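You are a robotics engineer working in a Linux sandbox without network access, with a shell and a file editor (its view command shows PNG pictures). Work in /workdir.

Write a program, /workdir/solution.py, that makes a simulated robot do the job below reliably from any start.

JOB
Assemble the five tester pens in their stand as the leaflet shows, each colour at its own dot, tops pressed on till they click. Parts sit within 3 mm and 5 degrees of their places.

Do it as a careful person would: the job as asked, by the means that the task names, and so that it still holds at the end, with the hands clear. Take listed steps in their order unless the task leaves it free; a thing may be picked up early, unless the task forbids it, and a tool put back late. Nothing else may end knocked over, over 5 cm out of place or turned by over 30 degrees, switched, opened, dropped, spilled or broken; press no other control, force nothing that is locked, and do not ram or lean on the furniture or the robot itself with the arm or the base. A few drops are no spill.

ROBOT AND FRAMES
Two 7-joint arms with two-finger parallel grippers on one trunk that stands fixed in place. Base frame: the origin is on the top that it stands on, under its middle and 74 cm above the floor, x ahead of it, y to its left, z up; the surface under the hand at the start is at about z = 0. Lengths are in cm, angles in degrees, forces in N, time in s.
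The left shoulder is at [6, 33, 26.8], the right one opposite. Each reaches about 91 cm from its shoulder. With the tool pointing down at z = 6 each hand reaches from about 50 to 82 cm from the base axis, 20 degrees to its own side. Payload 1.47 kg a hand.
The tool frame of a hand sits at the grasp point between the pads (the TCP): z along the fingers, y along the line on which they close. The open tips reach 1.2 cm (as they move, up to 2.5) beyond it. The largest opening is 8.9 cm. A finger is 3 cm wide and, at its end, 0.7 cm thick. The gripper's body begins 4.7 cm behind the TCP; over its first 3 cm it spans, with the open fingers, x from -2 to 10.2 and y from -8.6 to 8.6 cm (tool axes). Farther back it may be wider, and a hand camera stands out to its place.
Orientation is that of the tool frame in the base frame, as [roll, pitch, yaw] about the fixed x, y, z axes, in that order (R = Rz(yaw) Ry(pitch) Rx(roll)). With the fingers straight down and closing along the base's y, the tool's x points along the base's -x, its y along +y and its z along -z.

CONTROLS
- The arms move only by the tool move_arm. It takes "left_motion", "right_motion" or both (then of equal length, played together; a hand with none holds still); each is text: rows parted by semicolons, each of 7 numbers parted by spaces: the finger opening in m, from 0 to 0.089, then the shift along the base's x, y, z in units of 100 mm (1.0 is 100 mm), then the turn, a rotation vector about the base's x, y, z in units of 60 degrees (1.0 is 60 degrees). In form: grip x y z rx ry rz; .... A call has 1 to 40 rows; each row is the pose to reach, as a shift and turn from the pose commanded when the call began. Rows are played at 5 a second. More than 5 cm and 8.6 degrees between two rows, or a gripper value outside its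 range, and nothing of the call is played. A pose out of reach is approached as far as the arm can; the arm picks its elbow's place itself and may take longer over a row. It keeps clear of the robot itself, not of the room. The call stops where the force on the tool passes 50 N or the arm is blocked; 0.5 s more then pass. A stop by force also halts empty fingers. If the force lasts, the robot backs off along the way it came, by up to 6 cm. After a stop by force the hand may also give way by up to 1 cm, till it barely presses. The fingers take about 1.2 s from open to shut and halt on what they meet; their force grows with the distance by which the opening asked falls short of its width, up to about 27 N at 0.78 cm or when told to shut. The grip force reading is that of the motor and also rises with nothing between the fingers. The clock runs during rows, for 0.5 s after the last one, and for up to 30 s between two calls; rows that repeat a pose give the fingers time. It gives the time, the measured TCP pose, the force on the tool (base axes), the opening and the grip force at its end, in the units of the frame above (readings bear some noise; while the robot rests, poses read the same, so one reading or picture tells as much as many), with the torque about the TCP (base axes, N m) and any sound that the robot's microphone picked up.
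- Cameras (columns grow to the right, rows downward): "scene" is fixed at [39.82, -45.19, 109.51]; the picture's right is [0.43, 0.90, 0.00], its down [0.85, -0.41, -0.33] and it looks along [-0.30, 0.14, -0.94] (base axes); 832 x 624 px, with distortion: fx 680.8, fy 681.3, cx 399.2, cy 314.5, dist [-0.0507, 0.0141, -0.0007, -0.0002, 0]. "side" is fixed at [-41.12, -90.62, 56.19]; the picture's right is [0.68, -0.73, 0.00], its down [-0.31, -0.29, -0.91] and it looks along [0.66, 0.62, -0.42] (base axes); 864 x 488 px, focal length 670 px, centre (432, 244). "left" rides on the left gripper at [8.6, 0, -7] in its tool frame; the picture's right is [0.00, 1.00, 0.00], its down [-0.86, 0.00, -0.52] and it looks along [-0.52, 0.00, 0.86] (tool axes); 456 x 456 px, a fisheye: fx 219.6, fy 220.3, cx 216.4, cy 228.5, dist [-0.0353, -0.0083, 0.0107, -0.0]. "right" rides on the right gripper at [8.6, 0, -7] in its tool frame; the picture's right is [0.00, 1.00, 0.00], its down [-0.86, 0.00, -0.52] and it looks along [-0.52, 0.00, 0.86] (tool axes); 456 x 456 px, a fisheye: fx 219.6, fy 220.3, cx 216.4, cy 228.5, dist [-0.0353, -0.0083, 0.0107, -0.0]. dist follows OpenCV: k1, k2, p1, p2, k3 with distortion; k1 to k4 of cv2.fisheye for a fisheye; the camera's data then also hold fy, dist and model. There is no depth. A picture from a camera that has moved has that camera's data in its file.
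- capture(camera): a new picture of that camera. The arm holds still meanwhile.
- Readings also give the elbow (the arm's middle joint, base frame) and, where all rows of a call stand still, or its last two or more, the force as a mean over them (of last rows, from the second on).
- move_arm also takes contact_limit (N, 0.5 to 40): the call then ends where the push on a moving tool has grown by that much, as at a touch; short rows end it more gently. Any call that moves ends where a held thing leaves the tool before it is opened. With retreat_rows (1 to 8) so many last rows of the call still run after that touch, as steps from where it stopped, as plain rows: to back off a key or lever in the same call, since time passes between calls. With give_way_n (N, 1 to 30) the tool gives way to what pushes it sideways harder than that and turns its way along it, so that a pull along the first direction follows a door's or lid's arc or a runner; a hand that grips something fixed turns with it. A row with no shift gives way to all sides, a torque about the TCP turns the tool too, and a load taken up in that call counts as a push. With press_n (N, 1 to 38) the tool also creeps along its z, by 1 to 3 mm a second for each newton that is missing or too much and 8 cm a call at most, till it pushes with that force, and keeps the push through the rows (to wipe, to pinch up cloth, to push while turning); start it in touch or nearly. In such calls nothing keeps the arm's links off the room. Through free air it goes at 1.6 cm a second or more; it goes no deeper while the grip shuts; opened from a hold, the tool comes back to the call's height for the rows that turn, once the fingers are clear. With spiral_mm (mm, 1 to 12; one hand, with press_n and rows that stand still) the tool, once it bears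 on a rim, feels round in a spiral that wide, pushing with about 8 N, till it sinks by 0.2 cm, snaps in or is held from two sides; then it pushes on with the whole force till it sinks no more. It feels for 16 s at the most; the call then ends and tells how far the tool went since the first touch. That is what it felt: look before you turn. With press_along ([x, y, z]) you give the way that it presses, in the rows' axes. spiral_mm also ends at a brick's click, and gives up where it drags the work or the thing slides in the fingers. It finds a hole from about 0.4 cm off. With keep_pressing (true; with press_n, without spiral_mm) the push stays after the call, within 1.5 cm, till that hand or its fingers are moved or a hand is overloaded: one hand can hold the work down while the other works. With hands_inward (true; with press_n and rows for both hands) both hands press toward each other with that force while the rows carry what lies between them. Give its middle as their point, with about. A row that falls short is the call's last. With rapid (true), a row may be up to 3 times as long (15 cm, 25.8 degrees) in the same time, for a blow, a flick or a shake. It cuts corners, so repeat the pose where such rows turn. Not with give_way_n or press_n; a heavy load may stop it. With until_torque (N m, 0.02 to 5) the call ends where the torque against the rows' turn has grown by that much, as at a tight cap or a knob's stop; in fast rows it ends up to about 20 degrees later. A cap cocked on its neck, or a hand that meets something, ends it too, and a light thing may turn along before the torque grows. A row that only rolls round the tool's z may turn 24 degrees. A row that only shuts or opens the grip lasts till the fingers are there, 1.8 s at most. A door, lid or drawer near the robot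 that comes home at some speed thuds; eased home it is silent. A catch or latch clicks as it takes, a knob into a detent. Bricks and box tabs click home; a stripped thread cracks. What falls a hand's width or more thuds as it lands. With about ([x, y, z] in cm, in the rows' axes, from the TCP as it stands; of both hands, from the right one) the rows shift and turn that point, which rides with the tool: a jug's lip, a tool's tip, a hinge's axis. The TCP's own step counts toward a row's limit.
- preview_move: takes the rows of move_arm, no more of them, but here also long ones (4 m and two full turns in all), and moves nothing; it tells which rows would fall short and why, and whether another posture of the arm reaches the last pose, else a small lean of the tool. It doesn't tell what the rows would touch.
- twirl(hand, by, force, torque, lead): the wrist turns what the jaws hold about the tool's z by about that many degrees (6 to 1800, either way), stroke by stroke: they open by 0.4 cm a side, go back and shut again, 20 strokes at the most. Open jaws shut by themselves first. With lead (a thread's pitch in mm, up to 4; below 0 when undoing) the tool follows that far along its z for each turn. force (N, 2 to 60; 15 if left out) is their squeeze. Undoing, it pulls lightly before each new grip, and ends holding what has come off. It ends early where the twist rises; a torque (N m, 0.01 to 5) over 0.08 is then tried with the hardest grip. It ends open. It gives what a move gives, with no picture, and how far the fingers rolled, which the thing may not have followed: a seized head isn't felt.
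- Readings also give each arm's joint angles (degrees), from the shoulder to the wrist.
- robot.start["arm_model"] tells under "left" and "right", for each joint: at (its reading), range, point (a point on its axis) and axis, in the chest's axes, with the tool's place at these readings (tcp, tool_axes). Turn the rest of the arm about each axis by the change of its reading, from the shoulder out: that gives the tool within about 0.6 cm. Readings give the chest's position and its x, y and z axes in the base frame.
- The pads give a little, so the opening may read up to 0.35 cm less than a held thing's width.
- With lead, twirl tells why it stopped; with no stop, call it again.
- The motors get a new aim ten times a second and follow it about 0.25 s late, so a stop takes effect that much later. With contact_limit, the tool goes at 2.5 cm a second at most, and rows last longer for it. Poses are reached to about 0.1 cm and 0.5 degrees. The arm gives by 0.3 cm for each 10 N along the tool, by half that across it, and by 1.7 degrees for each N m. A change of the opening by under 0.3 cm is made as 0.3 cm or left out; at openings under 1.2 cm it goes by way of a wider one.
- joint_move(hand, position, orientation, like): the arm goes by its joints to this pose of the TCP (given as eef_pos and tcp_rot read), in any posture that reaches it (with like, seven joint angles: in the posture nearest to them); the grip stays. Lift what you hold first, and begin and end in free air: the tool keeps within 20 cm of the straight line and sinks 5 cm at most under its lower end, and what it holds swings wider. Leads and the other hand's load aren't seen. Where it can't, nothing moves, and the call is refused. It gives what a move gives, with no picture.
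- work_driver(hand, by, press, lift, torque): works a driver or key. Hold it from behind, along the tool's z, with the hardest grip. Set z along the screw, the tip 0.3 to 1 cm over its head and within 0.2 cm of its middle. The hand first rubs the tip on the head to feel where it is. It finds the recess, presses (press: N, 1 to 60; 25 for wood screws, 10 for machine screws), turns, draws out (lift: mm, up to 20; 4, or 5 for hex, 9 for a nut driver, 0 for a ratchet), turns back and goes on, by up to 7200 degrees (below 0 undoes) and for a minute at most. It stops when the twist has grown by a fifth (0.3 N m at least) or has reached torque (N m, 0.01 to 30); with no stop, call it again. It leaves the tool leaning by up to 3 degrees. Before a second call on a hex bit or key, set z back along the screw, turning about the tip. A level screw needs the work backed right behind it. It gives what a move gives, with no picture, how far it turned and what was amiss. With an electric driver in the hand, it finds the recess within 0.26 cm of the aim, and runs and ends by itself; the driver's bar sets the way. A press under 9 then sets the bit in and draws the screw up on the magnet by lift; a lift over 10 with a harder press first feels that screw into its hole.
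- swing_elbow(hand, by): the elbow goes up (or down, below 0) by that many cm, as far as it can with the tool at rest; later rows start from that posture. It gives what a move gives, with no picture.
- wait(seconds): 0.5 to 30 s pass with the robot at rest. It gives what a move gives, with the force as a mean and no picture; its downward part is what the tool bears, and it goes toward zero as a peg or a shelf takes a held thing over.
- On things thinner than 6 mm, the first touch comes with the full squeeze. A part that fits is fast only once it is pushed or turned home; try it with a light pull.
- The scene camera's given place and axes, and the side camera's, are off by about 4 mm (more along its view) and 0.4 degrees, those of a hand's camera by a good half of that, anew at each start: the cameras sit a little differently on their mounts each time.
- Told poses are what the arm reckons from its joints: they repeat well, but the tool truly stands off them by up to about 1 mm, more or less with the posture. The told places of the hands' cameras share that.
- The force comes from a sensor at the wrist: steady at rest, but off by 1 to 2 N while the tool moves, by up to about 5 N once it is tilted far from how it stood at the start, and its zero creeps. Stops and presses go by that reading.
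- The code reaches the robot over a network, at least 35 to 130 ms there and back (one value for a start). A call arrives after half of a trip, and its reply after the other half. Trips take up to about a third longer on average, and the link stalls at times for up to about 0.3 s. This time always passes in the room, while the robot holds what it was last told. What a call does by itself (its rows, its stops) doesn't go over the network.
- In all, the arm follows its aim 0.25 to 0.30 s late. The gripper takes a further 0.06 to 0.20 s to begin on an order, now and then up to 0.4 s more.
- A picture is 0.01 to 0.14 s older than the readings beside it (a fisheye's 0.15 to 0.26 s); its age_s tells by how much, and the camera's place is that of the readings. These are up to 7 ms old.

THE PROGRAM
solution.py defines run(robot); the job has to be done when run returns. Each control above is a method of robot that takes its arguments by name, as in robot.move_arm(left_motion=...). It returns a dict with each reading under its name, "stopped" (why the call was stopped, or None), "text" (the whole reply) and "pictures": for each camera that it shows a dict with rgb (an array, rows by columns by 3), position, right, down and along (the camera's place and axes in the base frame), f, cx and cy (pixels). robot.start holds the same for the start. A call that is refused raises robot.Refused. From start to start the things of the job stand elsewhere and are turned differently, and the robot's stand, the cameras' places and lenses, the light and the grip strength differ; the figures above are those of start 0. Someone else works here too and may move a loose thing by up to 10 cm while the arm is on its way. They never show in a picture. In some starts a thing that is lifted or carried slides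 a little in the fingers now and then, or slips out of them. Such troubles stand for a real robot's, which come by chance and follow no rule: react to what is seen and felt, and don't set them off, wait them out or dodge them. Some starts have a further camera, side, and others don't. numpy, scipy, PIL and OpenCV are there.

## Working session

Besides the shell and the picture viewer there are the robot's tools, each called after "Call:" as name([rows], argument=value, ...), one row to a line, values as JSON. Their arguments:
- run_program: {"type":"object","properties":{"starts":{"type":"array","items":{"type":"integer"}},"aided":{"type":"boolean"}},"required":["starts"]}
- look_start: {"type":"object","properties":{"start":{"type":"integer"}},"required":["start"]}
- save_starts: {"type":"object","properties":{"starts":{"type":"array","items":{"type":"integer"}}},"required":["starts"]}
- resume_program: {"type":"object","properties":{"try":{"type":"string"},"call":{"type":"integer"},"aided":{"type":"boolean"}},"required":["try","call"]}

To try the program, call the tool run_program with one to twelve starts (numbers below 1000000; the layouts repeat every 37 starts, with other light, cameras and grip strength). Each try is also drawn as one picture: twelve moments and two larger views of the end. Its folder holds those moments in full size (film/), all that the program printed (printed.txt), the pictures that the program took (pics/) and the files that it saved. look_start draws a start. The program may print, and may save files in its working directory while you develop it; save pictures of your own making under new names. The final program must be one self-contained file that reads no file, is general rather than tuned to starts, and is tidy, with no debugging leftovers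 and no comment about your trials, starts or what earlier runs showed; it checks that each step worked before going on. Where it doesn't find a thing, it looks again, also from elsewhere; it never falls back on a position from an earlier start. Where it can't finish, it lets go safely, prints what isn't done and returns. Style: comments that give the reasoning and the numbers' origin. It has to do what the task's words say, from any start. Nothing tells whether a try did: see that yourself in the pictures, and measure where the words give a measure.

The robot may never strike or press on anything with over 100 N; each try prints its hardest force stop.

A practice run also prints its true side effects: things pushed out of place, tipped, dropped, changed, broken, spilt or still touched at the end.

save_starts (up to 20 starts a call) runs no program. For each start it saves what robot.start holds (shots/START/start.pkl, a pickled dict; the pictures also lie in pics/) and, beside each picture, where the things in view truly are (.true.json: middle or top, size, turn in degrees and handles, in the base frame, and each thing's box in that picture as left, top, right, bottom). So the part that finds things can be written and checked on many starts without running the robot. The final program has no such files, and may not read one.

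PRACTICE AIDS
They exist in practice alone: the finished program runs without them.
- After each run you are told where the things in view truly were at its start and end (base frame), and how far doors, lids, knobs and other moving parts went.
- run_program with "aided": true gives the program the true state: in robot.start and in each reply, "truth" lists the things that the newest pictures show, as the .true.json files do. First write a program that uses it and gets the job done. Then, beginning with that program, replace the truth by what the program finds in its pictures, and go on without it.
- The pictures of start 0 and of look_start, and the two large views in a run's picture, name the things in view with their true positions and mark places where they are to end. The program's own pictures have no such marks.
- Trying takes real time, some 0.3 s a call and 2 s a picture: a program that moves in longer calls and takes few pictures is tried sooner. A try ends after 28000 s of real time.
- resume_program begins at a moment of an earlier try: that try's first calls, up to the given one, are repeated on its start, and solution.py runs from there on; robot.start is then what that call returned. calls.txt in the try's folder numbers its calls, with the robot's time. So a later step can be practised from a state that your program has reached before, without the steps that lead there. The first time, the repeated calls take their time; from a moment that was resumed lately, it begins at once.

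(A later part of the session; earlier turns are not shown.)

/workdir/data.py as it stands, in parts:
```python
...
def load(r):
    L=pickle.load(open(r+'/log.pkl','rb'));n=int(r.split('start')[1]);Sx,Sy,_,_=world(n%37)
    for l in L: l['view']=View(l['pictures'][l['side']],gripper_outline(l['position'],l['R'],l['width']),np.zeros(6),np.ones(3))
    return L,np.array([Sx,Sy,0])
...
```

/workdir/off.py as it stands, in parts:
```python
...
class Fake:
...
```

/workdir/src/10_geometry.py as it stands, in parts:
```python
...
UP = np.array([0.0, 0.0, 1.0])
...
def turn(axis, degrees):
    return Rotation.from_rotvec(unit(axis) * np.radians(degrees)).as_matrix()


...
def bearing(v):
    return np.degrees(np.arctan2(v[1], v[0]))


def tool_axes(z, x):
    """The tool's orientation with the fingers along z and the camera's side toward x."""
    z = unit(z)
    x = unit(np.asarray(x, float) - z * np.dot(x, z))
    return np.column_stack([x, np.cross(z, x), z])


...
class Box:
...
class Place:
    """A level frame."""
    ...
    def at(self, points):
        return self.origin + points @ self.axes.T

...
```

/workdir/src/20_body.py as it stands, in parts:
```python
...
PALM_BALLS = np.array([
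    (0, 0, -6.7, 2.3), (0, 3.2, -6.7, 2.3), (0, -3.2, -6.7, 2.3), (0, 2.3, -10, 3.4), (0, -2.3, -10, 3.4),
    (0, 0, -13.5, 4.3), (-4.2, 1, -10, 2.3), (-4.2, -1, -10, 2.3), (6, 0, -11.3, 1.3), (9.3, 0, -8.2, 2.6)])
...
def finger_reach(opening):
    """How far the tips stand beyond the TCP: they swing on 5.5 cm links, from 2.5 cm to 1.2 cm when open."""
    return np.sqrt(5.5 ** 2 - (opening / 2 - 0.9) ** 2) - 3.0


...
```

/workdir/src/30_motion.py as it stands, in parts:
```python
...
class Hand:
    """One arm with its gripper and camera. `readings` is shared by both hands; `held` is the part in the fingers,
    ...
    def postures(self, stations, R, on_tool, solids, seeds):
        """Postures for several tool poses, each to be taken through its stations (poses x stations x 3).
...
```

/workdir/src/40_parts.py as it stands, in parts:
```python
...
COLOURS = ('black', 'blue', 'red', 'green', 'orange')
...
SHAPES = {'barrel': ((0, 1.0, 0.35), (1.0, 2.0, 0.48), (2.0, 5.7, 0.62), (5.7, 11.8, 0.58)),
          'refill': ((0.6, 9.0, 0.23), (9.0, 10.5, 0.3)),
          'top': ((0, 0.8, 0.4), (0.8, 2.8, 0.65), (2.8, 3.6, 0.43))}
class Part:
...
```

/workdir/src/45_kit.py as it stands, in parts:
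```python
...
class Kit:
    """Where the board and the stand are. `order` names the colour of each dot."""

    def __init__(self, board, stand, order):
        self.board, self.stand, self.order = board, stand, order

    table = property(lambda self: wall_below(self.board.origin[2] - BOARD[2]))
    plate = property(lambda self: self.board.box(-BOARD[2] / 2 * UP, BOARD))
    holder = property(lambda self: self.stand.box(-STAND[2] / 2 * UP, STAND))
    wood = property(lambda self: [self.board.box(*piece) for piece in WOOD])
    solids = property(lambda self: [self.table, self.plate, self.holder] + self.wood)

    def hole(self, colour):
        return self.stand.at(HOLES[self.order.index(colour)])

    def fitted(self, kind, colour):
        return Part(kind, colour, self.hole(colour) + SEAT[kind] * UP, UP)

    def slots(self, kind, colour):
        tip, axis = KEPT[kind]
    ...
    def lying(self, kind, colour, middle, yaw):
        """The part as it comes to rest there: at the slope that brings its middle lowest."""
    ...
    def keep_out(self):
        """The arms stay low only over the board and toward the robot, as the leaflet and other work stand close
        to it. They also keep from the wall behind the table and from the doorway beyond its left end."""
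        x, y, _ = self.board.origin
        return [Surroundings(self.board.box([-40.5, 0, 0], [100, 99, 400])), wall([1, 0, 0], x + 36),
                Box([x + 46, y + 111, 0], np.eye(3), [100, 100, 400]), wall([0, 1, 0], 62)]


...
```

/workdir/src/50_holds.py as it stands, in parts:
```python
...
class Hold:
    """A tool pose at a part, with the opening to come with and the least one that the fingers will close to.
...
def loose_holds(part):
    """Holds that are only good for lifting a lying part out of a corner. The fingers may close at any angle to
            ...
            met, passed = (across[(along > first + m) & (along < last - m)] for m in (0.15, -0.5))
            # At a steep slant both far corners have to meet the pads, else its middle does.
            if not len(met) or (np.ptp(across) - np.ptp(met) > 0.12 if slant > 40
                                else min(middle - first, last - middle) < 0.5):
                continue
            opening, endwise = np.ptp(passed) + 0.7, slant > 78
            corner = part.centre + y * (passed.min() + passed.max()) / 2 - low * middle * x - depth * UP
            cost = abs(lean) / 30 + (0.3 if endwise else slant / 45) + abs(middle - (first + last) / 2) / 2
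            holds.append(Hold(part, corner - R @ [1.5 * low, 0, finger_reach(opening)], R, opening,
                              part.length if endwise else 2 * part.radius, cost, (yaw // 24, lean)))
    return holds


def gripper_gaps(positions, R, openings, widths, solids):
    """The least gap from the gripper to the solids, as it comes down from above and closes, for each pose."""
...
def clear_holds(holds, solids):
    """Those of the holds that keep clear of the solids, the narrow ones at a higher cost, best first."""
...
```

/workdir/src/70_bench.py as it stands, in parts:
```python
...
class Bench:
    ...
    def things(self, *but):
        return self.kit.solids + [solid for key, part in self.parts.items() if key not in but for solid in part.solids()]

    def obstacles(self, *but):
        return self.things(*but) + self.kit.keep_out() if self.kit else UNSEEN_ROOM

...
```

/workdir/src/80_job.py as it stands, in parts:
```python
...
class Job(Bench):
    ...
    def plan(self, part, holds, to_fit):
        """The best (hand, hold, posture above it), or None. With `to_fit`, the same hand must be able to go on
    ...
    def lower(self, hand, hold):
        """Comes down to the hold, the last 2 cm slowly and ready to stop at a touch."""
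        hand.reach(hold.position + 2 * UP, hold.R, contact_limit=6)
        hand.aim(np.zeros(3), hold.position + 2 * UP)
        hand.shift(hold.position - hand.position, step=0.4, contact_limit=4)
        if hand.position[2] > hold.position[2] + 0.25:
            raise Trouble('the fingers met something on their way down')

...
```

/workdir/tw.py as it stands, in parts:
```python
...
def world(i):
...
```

```bash
cd /workdir; cat dbg.py off.py tw.py truth.py data.py; ls runs | tail -20; ls runs/023*
```

```text
import pickle,time,traceback
np.set_printoptions(precision=2,suppress=True,linewidth=170)
class Spy:
    def __init__(s,r): s.r=r; s.start=r.start; s.Refused=r.Refused; s.log=[]; s.n=0; s.truth={}; s.v=False
    def __getattr__(s,name):
        def f(**k):
            s.n+=1
            try: L=getattr(s.r,name)(**k)
            except s.r.Refused as e:
                print('  #%d'%s.n,name,'REFUSED',str(e)[:150]);raise
            if name=='capture': s.truth={t['name'].replace('pen ','').replace('bare ',''):t for t in L.get('truth',[])}
            elif name!='wait':
                h=k.get('hand') or ('left' if 'left_motion' in k else 'right')
                ex=[l for l in L['text'].split('\n') if not l.startswith(('left','right','chest','time')) and 'changed by as much' not in l]
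                if ex or s.v: print('  #%d'%s.n,name[:4],h[0],L[h+'_eef_pos'],'F',L[h+'_force'],'w',L[h+'_width'],[e[:130] for e in ex])
            return L
        return f
def wrap(cls,name,after=None,before=None):
    old=getattr(cls,name)
    def f(self,*a,**k):
        if before: before(self,*a,**k)
        r=old(self,*a,**k)
        if after: after(self,r,*a,**k)
        return r
    setattr(cls,name,f)
def off(part):
    t=SPY.truth.get(part.name)
    return '?' if t is None else '%s tilt %d'%(np.array(t['centre'])-part.centre,t['tilt'])
def on_look(hand,view):
    import inspect
    tag=inspect.stack()[2].function
    SPY.log.append(dict(n=SPY.n,tag=tag,side=hand.side,picture=view.picture,position=hand.position,R=hand.R,width=hand.width,mount=hand.mount,white=hand.white,truth=SPY.truth,held=hand.held and (hand.held.key,hand.held.tip,hand.held.axis),
       parts={k:(p.tip,p.axis) for k,p in JOB.parts.items()},kit=JOB.kit and (JOB.kit.board.origin.copy(),JOB.kit.board.yaw,JOB.kit.stand.origin.copy(),JOB.kit.stand.yaw)))
    if hand.held:
        t=SPY.truth.get(hand.held.name)
        if t:
            e=(np.array(t['centre'])-hand.load.centre)@hand.R
            if np.linalg.norm(e)>.22 or abs(t['tilt']-np.degrees(np.arccos(abs(hand.load.axis[2]))))>2: print('  #%d'%SPY.n,'HELD off',hand.held.name,e,'tilt',t['tilt'])
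    if tag=='confirm': print('  #%d'%SPY.n,'after',[(k.split()[1][:3],v['centre'],v['tilt']) for k,v in SPY.truth.items() if k.split()[0]==CUR[0][1] and k.split()[1]==CUR[0][0]])
CUR=[None]
def on_take(job,key,hand,hold):
    CUR[0]=key;print('#%d'%SPY.n,'take',*key,hand.side[0],hold.style,'cost %.1f'%hold.cost,'op %.1f'%hold.opening,off(job.parts[key]),'cpu %d'%time.process_time())
def hooks():
    wrap(Hand,'look',on_look);wrap(Job,'take',before=on_take)
    wrap(Job,'feel',lambda j,r,*a:FEEL.append('%.2f%s'%(r[0],'*' if r[1] else '')))
    wrap(Job,'insert',lambda j,r,*a:print('  feel',*FEEL,r),lambda *a:FEEL.clear())
    wrap(Job,'survey',lambda j,r:print('#%d'%SPY.n,'survey',len(j.parts),[k for k in itertools.product(SHAPES,COLOURS) if k not in j.parts],j.kit.stand.origin,j.kit.board.origin))
    wrap(Job,'check_stand',lambda j,r,*a:r or print('  STAND relocated',j.kit.stand.origin,j.kit.stand.yaw))
    wrap(Job,'search',before=lambda j,k,n:print('  #%d search'%SPY.n,k))
FEEL=[]
def run(robot):
    global SPY,JOB
    SPY=Spy(robot);hooks();JOB=Job(SPY)
    try: JOB.work()
    except Exception: print(traceback.format_exc()[-900:])
    print('END',SPY.n,'calls; missing',[k for k in itertools.product(SHAPES,COLOURS) if k not in JOB.fitted],'cpu %d'%time.process_time())
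    pickle.dump(SPY.log,open('log.pkl','wb'))
import pickle,time,glob,sys
for f in sorted(glob.glob('/workdir/src/*.py')): exec(compile(open(f).read(),f,'exec'))
np.set_printoptions(precision=2,suppress=True,linewidth=170)
class Fake:
    class Refused(Exception): pass
    def __init__(s,i): s.start=pickle.load(open(f'/workdir/shots/{i}/start.pkl','rb'))
def mk(robot):
    rd=dict(robot.start);L=Hand(robot,'left',rd);R=Hand(robot,'right',rd);L.other=R;R.other=L;return L,R
# truth-based world for offline tests
from off import *
from truth import truth
def world(i):
    t=truth(i)
    bl=[v for k,v in t.items() if 'barrel' in k];rf=[v for k,v in t.items() if 'refill' in k]
    Sx=np.median([v['centre'][0] for v in bl])-1.1 if bl else np.median([v['centre'][0] for v in rf])-4.7
    off={'blue':34.5,'orange':30.3,'red':26.1,'black':21.9,'green':17.7}
    Sy=np.median([v['centre'][1]-off[v['name'].split()[0]] for v in bl])
    I=np.eye(3)
    fix=dict(table=Box([0,0,-5],I,[400,400,10]),board=Box([Sx+.2,Sy,0.45],I,[15.5,75,0.9]),stand=Box([Sx,Sy,3.4],I,[7,23,5]),
      block=Box([Sx+4.7,Sy-26,3.15],I,[3.6,21,4.5]),rack=Box([Sx-3.2,Sy-26,1.7],I,[3.5,20.8,1.6]),
      rail1=Box([Sx+1.1-3.2,Sy+26.1,1.75],I,[1.2,21,1.7]),rail2=Box([Sx+1.1+3.2,Sy+26.1,1.75],I,[1.2,21,1.7]))
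    parts={}
    for k,v in t.items():
        w=k.split()
        if 'barrel' in k: parts['barrel',w[0]]=Part('barrel',w[0],np.array(v['centre'])-[5.9,0,0],[1,0,0])
        elif 'refill' in k: parts['refill',w[1]]=Part('refill',w[1],np.array(v['centre'])-[0,0,5.25],[0,0,1])
        elif 'pen top' in k:
            a=UP if v['tilt']<20 else heading(v['yaw']+90)
            parts['top',w[0]]=Part('top',w[0],np.array(v['centre'])-1.8*a,a)
    return Sx,Sy,fix,parts
import json,glob
def truth(i):
    d={}
    for f in glob.glob(f'shots/{i}/pics/*.true.json'):
        for t in json.load(open(f))['things']:
            d[t['name']]=t
    return d
from tw import *
import os
RUNS=sorted(glob.glob('runs/022_*'))+['runs/020_start13','runs/020_start24']
def load(r):
    L=pickle.load(open(r+'/log.pkl','rb'));n=int(r.split('start')[1]);Sx,Sy,_,_=world(n%37)
    for l in L: l['view']=View(l['pictures'][l['side']],gripper_outline(l['position'],l['R'],l['width']),np.zeros(6),np.ones(3))
    return L,np.array([Sx,Sy,0])
def views(r,tags=None):
    L,S=load(r);C=pickle.load(open('cal.pkl','rb'))
    for l in L: l['view']=View(l['view'].picture,l['view'].gripper,*C[r,l['side']])
    return [l for l in L if tags is None or l['tag'].split()[0] in tags],S,C[r]
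def save(ims,name='v/a.png',gain=140):
    cv2.imwrite(name,np.clip(np.asarray(ims)[...,::-1]*gain,0,255).astype(np.uint8))
020_start0
020_start13
020_start24
020_start28
020_start33
020_start7
021_start7
022_start37
022_start44
022_start51
022_start52
022_start54
022_start56
022_start57
022_start62
022_start65
022_start67
022_start69
022_start70
023_start38
calls.txt
film
film.png
log.pkl
pics
printed.txt
solution.py
```

```bash
cd /workdir; tail -30 runs/023_start38/printed.txt; cat > t12.py <<'E'
from off import *
L=pickle.load(open('runs/023_start38/log.pkl','rb'))
l=L[-1]
print([ (x['n'],x['tag']) for x in L[-12:]])
job=Job(Fake(1))
b,by,s,sy=l['kit']
job.kit=Kit(Place(b,by),Place(s,sy),list(COLOURS))
job.parts={k:Part(*k,*v) for k,v in l['parts'].items()}
for k,p in job.parts.items():
    if k[0]=='top': print(k,p.centre,p.axis)
for k in [('top','blue'),('top','red')]:
    p=job.parts[k]
    so=job.obstacles(k)
    for f in (square_holds,loose_holds):
        h=f(p);print(k,f.__name__,len(h),len(clear_holds(h,so)),len(clear_holds(f(p),job.things(k))))
        cols=(np.array([getattr(x, name) for x in h]) for name in ('position', 'R', 'opening', 'width'))
        print(np.sort(gripper_gaps(*cols,so))[::-1][:8])
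E
python3 t12.py
```

```text
  #185 after [('bar', [31.6, -4.5, 7.4], 0)]
#192 take refill black l (70, 9.5, 1) cost 0.7 op 1.6 [0.03 0.02 0.01] tilt 1 cpu 27
  feel 8.67 False
  #208 after [('ref', [31.6, 4.0, 6.9], 0)]
#215 take refill blue r (90, 9.1, 1) cost 0.0 op 1.6 [-0.02  0.09  0.01] tilt 1 cpu 29
  feel 8.61 False
  #232 after [('ref', [31.6, -0.3, 6.9], 0)]
#237 take refill red r (90, 9.1, 1) cost 0.0 op 1.6 [-0.07  0.08  0.01] tilt 1 cpu 31
  #245 HELD off red refill [-0.14  0.23  0.12] tilt 1
  feel 8.61 False
  #252 after [('ref', [31.6, -4.6, 6.9], 0)]
#257 take refill green r (90, 9.1, 1) cost 0.0 op 1.6 [0.05 0.09 0.01] tilt 1 cpu 32
  feel 8.63 False
  #271 after [('ref', [31.6, -8.7, 6.9], 0)]
#276 take refill orange r (90, 9.1, -1) cost 0.0 op 1.6 [0.   0.02 0.01] tilt 1 cpu 33
  feel 8.68 False
  #292 after [('ref', [31.6, -12.9, 6.9], 0)]
#307 take top black r (75, 1.9, 1) cost 1.4 op 2.3 [-0.1   0.04 -0.04] tilt 0 cpu 36
  #321 move r [32.67, 3.65, 16.39] F [-0.3, -1.6, 14.5] w 1.29 ['heard: snap']
  feel 0.67* True
  #326 after [('top', [31.6, 4.0, 14.3], 0)]
#332 take top green r (90, 1.4, 1) cost 0.2 op 2.3 [-0.1   0.03 -0.04] tilt 0 cpu 38
  #344 move r [31.86, -8.45, 16.37] F [-0.4, -0.4, 15.1] w 1.25 ['heard: snap']
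  feel 0.74* True
  #349 after [('top', [31.7, -8.6, 14.3], 0)]
#354 take top orange r (75, 1.9, 1) cost 1.4 op 2.3 [-0.04  0.05 -0.04] tilt 0 cpu 40
  #367 move r [32.77, -12.96, 16.25] F [-0.4, -1.0, 15.0] w 1.29 ['heard: snap']
  feel 0.68* True
  #372 after [('top', [31.6, -12.9, 14.3], 0)]
END 372 calls; missing [('top', 'blue'), ('top', 'red')] cpu 42
[(296, 'look_at'), (299, 'look_at'), (302, 'look_at'), (306, 'approach'), (316, 'fit'), (326, 'confirm'), (331, 'approach'), (341, 'fit'), (349, 'confirm'), (353, 'approach'), (361, 'fit'), (372, 'confirm')]
('top', 'red') [ 24.67 -39.79   1.59] [-0.38 -0.93  0.  ]
('top', 'blue') [ 31.91 -33.02   1.59] [-0.92  0.4   0.  ]
('top', 'black') [31.51  3.93 14.34] [0. 0. 1.]
('top', 'green') [31.59 -8.67 14.34] [0. 0. 1.]
('top', 'orange') [ 31.62 -12.87  14.34] [0. 0. 1.]
('top', 'blue') square_holds 10 0 0
[-0.1  -0.1  -0.3  -0.3  -0.44 -0.44 -0.52 -0.52]
('top', 'blue') loose_holds 1888 0 0
[0.1 0.1 0.1 0.1 0.1 0.1 0.1 0.1]
('top', 'red') square_holds 10 0 0
[-0.1  -0.1  -0.61 -0.61 -0.64 -0.64 -0.75 -0.75]
('top', 'red') loose_holds 1887 0 0
[0.1 0.1 0.1 0.1 0.1 0.1 0.1 0.1]
```

View /workdir/runs/023_start38/film.png

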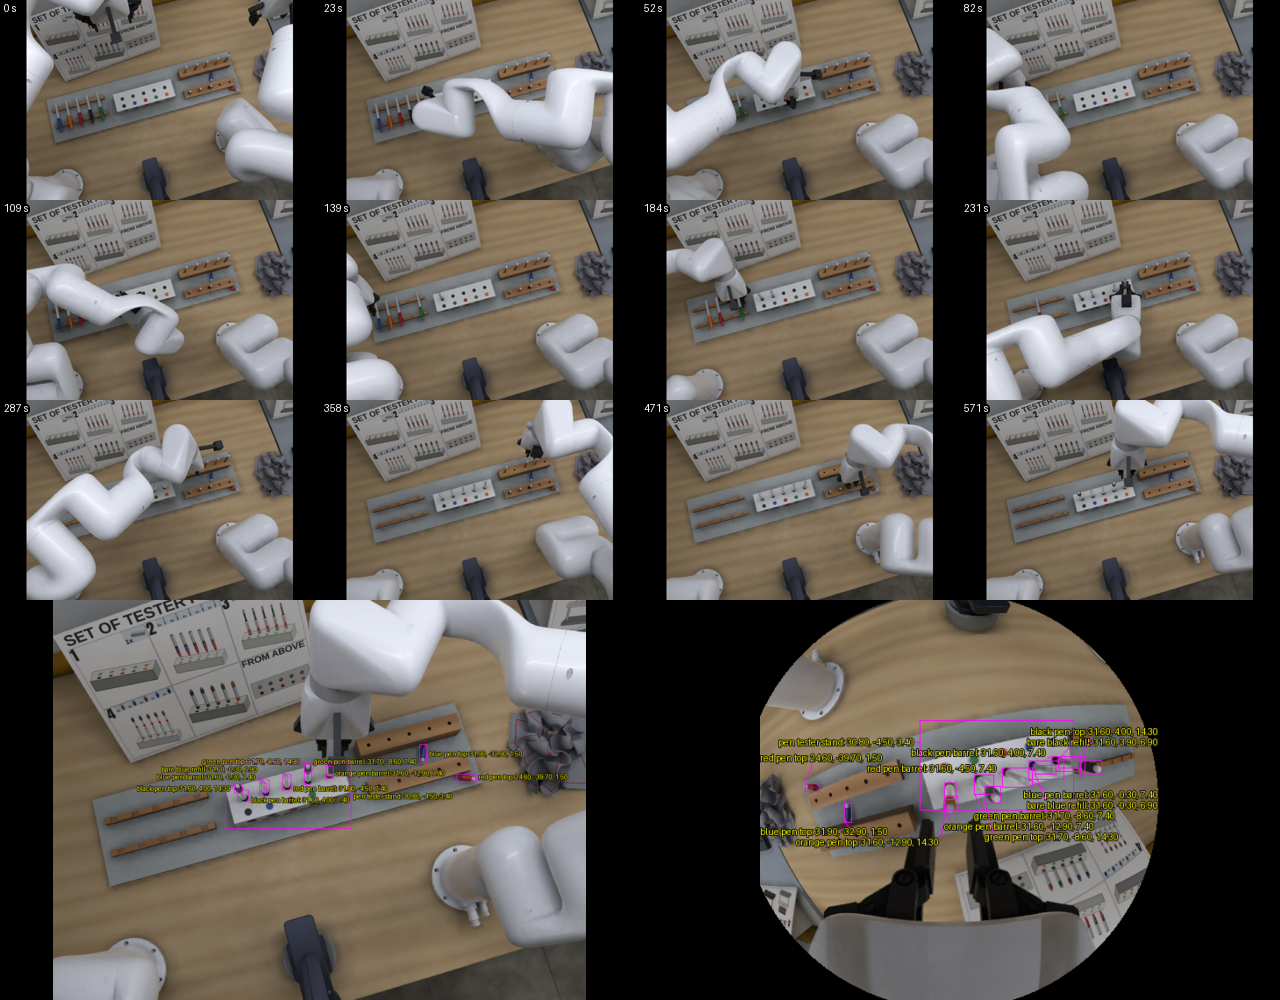

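```bash
cd /workdir; cat > t13.py <<'E'
from tw import *
ims=[]
col={'black':(0,0,0),'blue':(255,60,0),'red':(0,0,255),'green':(0,160,0),'orange':(0,140,255)}
for i in range(37):
    Sx,Sy,fix,parts=world(i)
    kit=Kit(Place([Sx+1,Sy,.9],0),Place([Sx,Sy,5.9],0),list(COLOURS))
    im=np.full((300,130,3),255,np.uint8)
    def px(p): return (int((p[0]-Sx+10)*6.5),int((Sy-6-p[1])*7.5))
    for b in [kit.plate,kit.holder]+kit.wood[:2]:
        cv2.rectangle(im,px(b.centre-b.half),px(b.centre+b.half),(120,120,120),1)
    n=0
    for k,p in parts.items():
        if k[0]=='top':
            n+=1
            if p.upright: cv2.circle(im,px(p.centre),4,col[k[1]],1)
            else: cv2.line(im,px(p.at(0.6)),px(p.at(3.0)),col[k[1]],8)
    cv2.circle(im,px([6,-33]),60,(200,0,200),1)
    cv2.putText(im,'%d n%d'%(i,n),(2,12),0,.4,(0,0,0))
    ims.append(im)
ims+= [ims[0]*0]*3
cv2.imwrite('v/a.png',np.vstack([np.hstack(ims[k*10:k*10+10]) for k in range(4)]))
E
python3 t13.py
```

```text
(no output)
```

View /workdir/v/a.png

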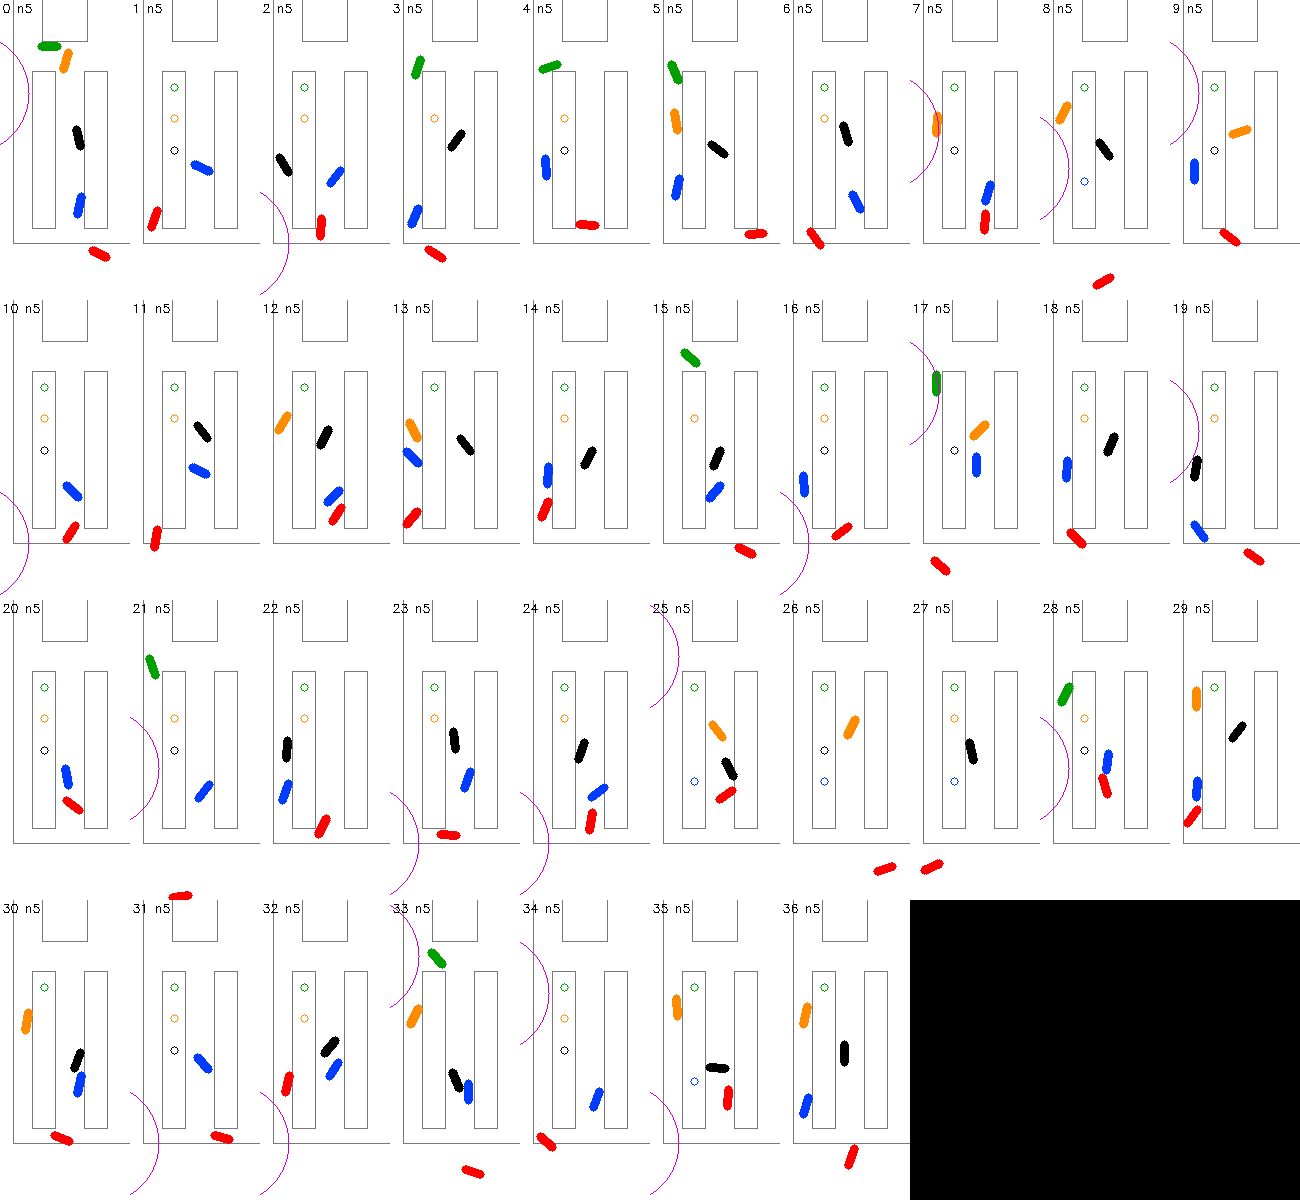

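```bash
cd /workdir; python3 - <<'E'
import re
p='src/45_kit.py';s=open(p).read()
s=s.replace("""    solids = property(lambda self: [self.table, self.plate, self.holder] + self.wood)
""","""    # The floor's height is well known and fingers have to come close to it, so it counts as 0.35 cm lower.
    floors = property(lambda self: [Box(b.centre - 0.35 * UP, b.axes, 2 * b.half) for b in (self.table, self.plate)])
    solids = property(lambda self: self.floors + [self.holder] + self.wood)
""")
open(p,'w').write(s)
p='src/50_holds.py';s=open(p).read()
s=s.replace("holds.append(Hold(part, corner - R @ [1.5 * low, 0, finger_reach(opening)], R, opening,\n                              part.length if endwise else 2 * part.radius, cost, (yaw // 24, lean)))",
"width = part.length if endwise else 2 * part.radius\n            holds.append(Hold(part, corner - R @ [1.5 * low, 0, finger_reach(width)], R, opening, width, cost,\n                              (yaw // 24, lean)))")
open(p,'w').write(s)
E
cat > t14.py <<'E'
from tw import *
def mkjob(i,flip=1):
    Sx,Sy,fix,parts=world(i)
    job=Job(Fake(i));job.kit=kit=Kit(Place([Sx+1,Sy,.9],0),Place([Sx,Sy,5.9],0),list(COLOURS))
    for h in job.hands: h.readings[h.side+'_joint angles']=Hand.REST.copy()
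    job.hands[1].readings['right_joint angles']=Hand.REST+[0,20,0,0,0,0,0]
    for c in COLOURS:
        for k in ('barrel','refill'): job.parts[k,c]=kit.fitted(k,c);job.fitted.add((k,c))
        p=parts['top',c]
        job.parts['top',c]=p if p.upright else kit.lying('top',c,p.centre,bearing(p.axis*flip))
    return job
if __name__=='__main__':
  for i in range(int(sys.argv[1]),37,2):
    job=mkjob(i);out=[];t=time.time()
    todo=[('top',c) for c in COLOURS]
    while todo:
        for f,k in itertools.product((square_holds,loose_holds),todo):
            p=job.parts[k]
            if p.upright and f is loose_holds: continue
            r=job.plan(p,f(p),f is square_holds)
            if r:
                if not p.upright: out.append('%s:%s%s%.1f'%(k[1][:3],f.__name__[0].upper(),'e' if r[1].width>3 else '',r[1].cost))
                todo.remove(k);job.parts[k]=job.kit.fitted(*k);job.fitted.add(k);break
        else: break
    print(i,*out,'STUCK' if todo else '',*[k[1] for k in todo],'%.0fs'%(time.time()-t),flush=True)
E
export OMP_NUM_THREADS=1 OPENBLAS_NUM_THREADS=1; python3 t14.py 0 > a.txt & python3 t14.py 1 > b.txt; wait; sort -n a.txt b.txt
```

```text
0 bla:L2.4 blu:L4.1 red:L2.2 STUCK green orange 2s
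1 blu:L0.8 red:L2.5  4s
2 bla:L3.5 blu:L2.0 red:Le1.0  3s
3 bla:L1.6 blu:L2.0 red:L2.0 gre:Le1.4  3s
4 red:S0.8 blu:Le1.0 gre:Le1.6  3s
5 bla:L1.3 blu:L3.7 red:Le1.2 gre:L1.9 STUCK orange 3s
6 bla:L2.0 blu:L2.0 red:L1.5  3s
7 STUCK blue red orange 2s
8 red:S0.5 bla:L1.8 ora:L2.7  3s
9 blu:Le2.6 red:L1.2 ora:L2.1  4s
10 blu:L1.2 red:Le1.3  5s
11 red:S2.0 bla:L1.5 blu:L0.8  3s
12 bla:L1.9 ora:L2.6 STUCK blue red 3s
13 bla:L2.5 red:L2.0 STUCK blue orange 2s
14 bla:L1.5 STUCK blue red 2s
15 bla:L4.3 blu:L1.6 red:L2.3 gre:L1.5  2s
16 blu:Le1.3 red:L1.5  4s
17 red:S0.5 blu:Le2.8 ora:L3.6 STUCK green 3s
18 bla:L1.8 blu:Le1.5 red:Le0.9  3s
19 red:S2.9 blu:Le1.5 STUCK black 3s
20 STUCK blue red 3s
21 red:S0.5 blu:L1.6 gre:L1.2  4s
22 bla:Le1.1 blu:L2.2 red:Le0.7  2s
23 bla:Le0.9 blu:L2.2 red:Le1.5  3s
24 bla:L3.1 blu:L1.4 red:Le0.6  3s
25 red:S2.4 ora:L4.2 STUCK black 2s
26 red:S0.8 ora:L3.9  3s
27 red:S0.3 bla:Le1.2  3s
28 gre:L4.1 STUCK blue red 2s
29 bla:L1.4 red:L3.2 blu:Le1.2 ora:Le1.1  2s
30 red:L0.7 STUCK black blue orange 3s
31 blu:L1.3 red:Le0.9  3s
32 red:L3.5 STUCK black blue 2s
33 red:S0.5 gre:L3.3 STUCK black blue orange 1s
34 blu:L2.1 red:Le1.0  3s
35 bla:L0.8 red:Le1.1 ora:Le1.1  3s
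36 red:S0.3 bla:Le1.1 blu:Le2.4 ora:Le4.5  2s
```

```bash
cd /workdir; cat > t15.py <<'E'
from t14 import *
for i,c,rm in [(5,'orange',1),(7,'orange',1),(17,'green',1),(19,'black',1),(25,'black',1),(30,'orange',1),(33,'orange',1),(0,'green',1),(0,'orange',1),(26,'orange',1),(36,'orange',1),(28,'green',1),(32,'red',1)]:
    job=mkjob(i);k=('top',c);p=job.parts[k]
    for o in COLOURS:
        if o!=c: job.parts.pop(('top',o))
    h=loose_holds(p);so=job.obstacles(k)
    cols=(np.array([getattr(x, name) for x in h]) for name in ('position', 'R', 'opening', 'width'))
    g=gripper_gaps(*cols,so)
    ch=clear_holds(h,so)
    r=job.plan(p,loose_holds(p),False)
    print(i,c,p.centre,p.centre[0]-job.kit.stand.origin[0],'%.0f'%bearing(p.axis),'gap %.2f'%g.max(),len(ch),ch and (ch[0].style,'%.1f'%ch[0].cost),r and (r[0].side,r[1].style,'%.1f'%r[1].cost))
E
python3 t15.py
```

```text
5 orange [ 19.8  -36.7    1.55] -5.9999999999999964 104 gap 0.45 19 ((7, 0), '1.2') None
7 orange [ 15.   -32.1    1.55] -5.799999999999995 86 gap 0.45 12 ((0, 0), '1.2') None
17 green [ 14.9  -31.6    1.55] -5.899999999999997 88 gap 0.45 36 ((0, 0), '1.1') None
19 black [ 14.8  -38.     1.55] -5.9999999999999964 77 gap 0.45 22 ((7, 0), '1.2') None
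25 black [ 23.   -48.     4.66] 2.200000000000003 121 gap 0.10 0 [] None
30 orange [ 19.9  -36.7    1.55] -5.899999999999999 79 gap 0.45 16 ((0, 0), '1.1') None
33 orange [ 14.6  -41.     1.55] -6.1999999999999975 60 gap 0.45 12 ((0, 0), '2.0') None
0 green [ 18.4  -26.7    1.55] -2.3999999999999986 -177 gap 0.24 1 ((11, -12), '2.8') ('left', (11, -12), '2.8')
0 orange [ 21.   -28.6    1.55] 0.20000000000000284 -110 gap 0.37 27 ((10, -12), '1.1') ('left', (10, -12), '1.1')
26 orange [ 26.8  -37.5    1.55] 1.000000000000007 -117 gap 0.45 48 ((0, 0), '1.7') ('right', (7, -12), '2.1')
36 orange [ 19.7  -35.9    1.55] -6.099999999999998 75 gap 0.45 32 ((7, 0), '1.1') ('right', (7, 40), '4.5')
28 green [ 14.7  -23.1    1.55] -6.099999999999998 59 gap 0.35 6 ((0, 0), '2.4') ('left', (0, -12), '4.1')
32 red [ 15.   -25.     1.55] -5.799999999999997 75 gap 0.45 9 ((7, 0), '2.4') ('left', (0, -12), '3.5')
```

```bash
cd /workdir; cat > t16.py <<'E'
from t14 import *
job=mkjob(5);L,R=job.hands
print(R.arm.low,R.arm.high)
so=job.kit.keep_out()
for P in ([19.8,-36.7,3.4],[15,-32.1,3.4],[14.8,-38,3.4]):
  for h in job.hands:
    row=[]
    for lean in (0,6,12,18,25,32,40):
        Rs=np.array([turn([0,1,0],lean)@tool_axes(-UP,[s,0,0]) for s in (1,-1)])
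        pos=np.array(P)+[np.tan(np.radians(lean))*2.5,0,0]
        st=np.array([[pos+5*UP,pos]]*2)
        q,c=h.postures(st,Rs,PALM_BALLS,so,40)
        row.append('%d:%s'%(lean,'/'.join('%.1f'%v for v in c.min(1))))
    print(P,h.side,*row)
E
python3 t16.py
```

```text
[-175. -116. -175.   -3. -175.  -95. -175.] [175. 118. 175. 181. 175. 178. 175.]
[19.8, -36.7, 3.4] left 0:2.9/inf 6:inf/inf 12:inf/inf 18:inf/inf 25:inf/inf 32:inf/inf 40:inf/inf
[19.8, -36.7, 3.4] right 0:inf/inf 6:inf/inf 12:inf/inf 18:2.1/2.7 25:0.9/0.9 32:1.1/0.2 40:2.1/0.3
[15, -32.1, 3.4] left 0:inf/inf 6:inf/inf 12:inf/inf 18:1.7/inf 25:0.8/inf 32:0.6/inf 40:1.1/2.5
[15, -32.1, 3.4] right 0:inf/inf 6:inf/inf 12:inf/inf 18:inf/inf 25:1.8/inf 32:0.9/inf 40:0.5/1.8
[14.8, -38, 3.4] left 0:inf/inf 6:inf/inf 12:inf/inf 18:inf/inf 25:inf/inf 32:inf/inf 40:inf/inf
[14.8, -38, 3.4] right 0:inf/inf 6:inf/inf 12:inf/inf 18:inf/inf 25:2.8/inf 32:1.3/inf 40:0.4/1.3
```

```bash
cd /workdir; cat > t17.py <<'E'
from tw import *
ims=[]
col={'black':(0,0,0),'blue':(255,60,0),'red':(0,0,255),'green':(0,160,0),'orange':(0,140,255)}
for i,cs in [(0,'green orange'),(7,'blue red'),(12,'blue red'),(13,'blue orange'),(14,'blue red'),(20,'blue red'),(25,'black red'),(28,'blue red'),(30,'black blue'),(32,'black blue'),(33,'black blue'),(24,'blue red')]:
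    Sx,Sy,fix,parts=world(i)
    kit=Kit(Place([Sx+1,Sy,.9],0),Place([Sx,Sy,5.9],0),list(COLOURS))
    im=np.full((300,260,3),255,np.uint8)
    m=np.mean([parts['top',c].centre for c in cs.split()],0)
    def px(p): return (int((p[0]-m[0])*24+130),int((m[1]-p[1])*24+150))
    for b in [kit.plate,kit.holder]+kit.wood[:2]:
        cv2.rectangle(im,px(b.centre-b.half),px(b.centre+b.half),(120,120,120),1)
    for k,p in parts.items():
        if k[0]=='top':
            if p.upright: cv2.circle(im,px(p.centre),15,col[k[1]],1)
            else:
                n=np.cross(UP,p.axis)
                for a,b,r in SHAPES['top']: cv2.fillPoly(im,[np.array([px(p.at(a)+r*n),px(p.at(b)+r*n),px(p.at(b)-r*n),px(p.at(a)-r*n)])],col[k[1]])
    cv2.putText(im,'%d (%.0f,%.0f)'%(i,m[0],m[1]),(2,14),0,.5,(0,0,0));cv2.rectangle(im,(0,0),(259,299),(255,0,255))
    ims.append(im)
cv2.imwrite('v/a.png',np.vstack([np.hstack(ims[k*4:k*4+4]) for k in range(3)]))
E
python3 t17.py
```

```text
(no output)
```

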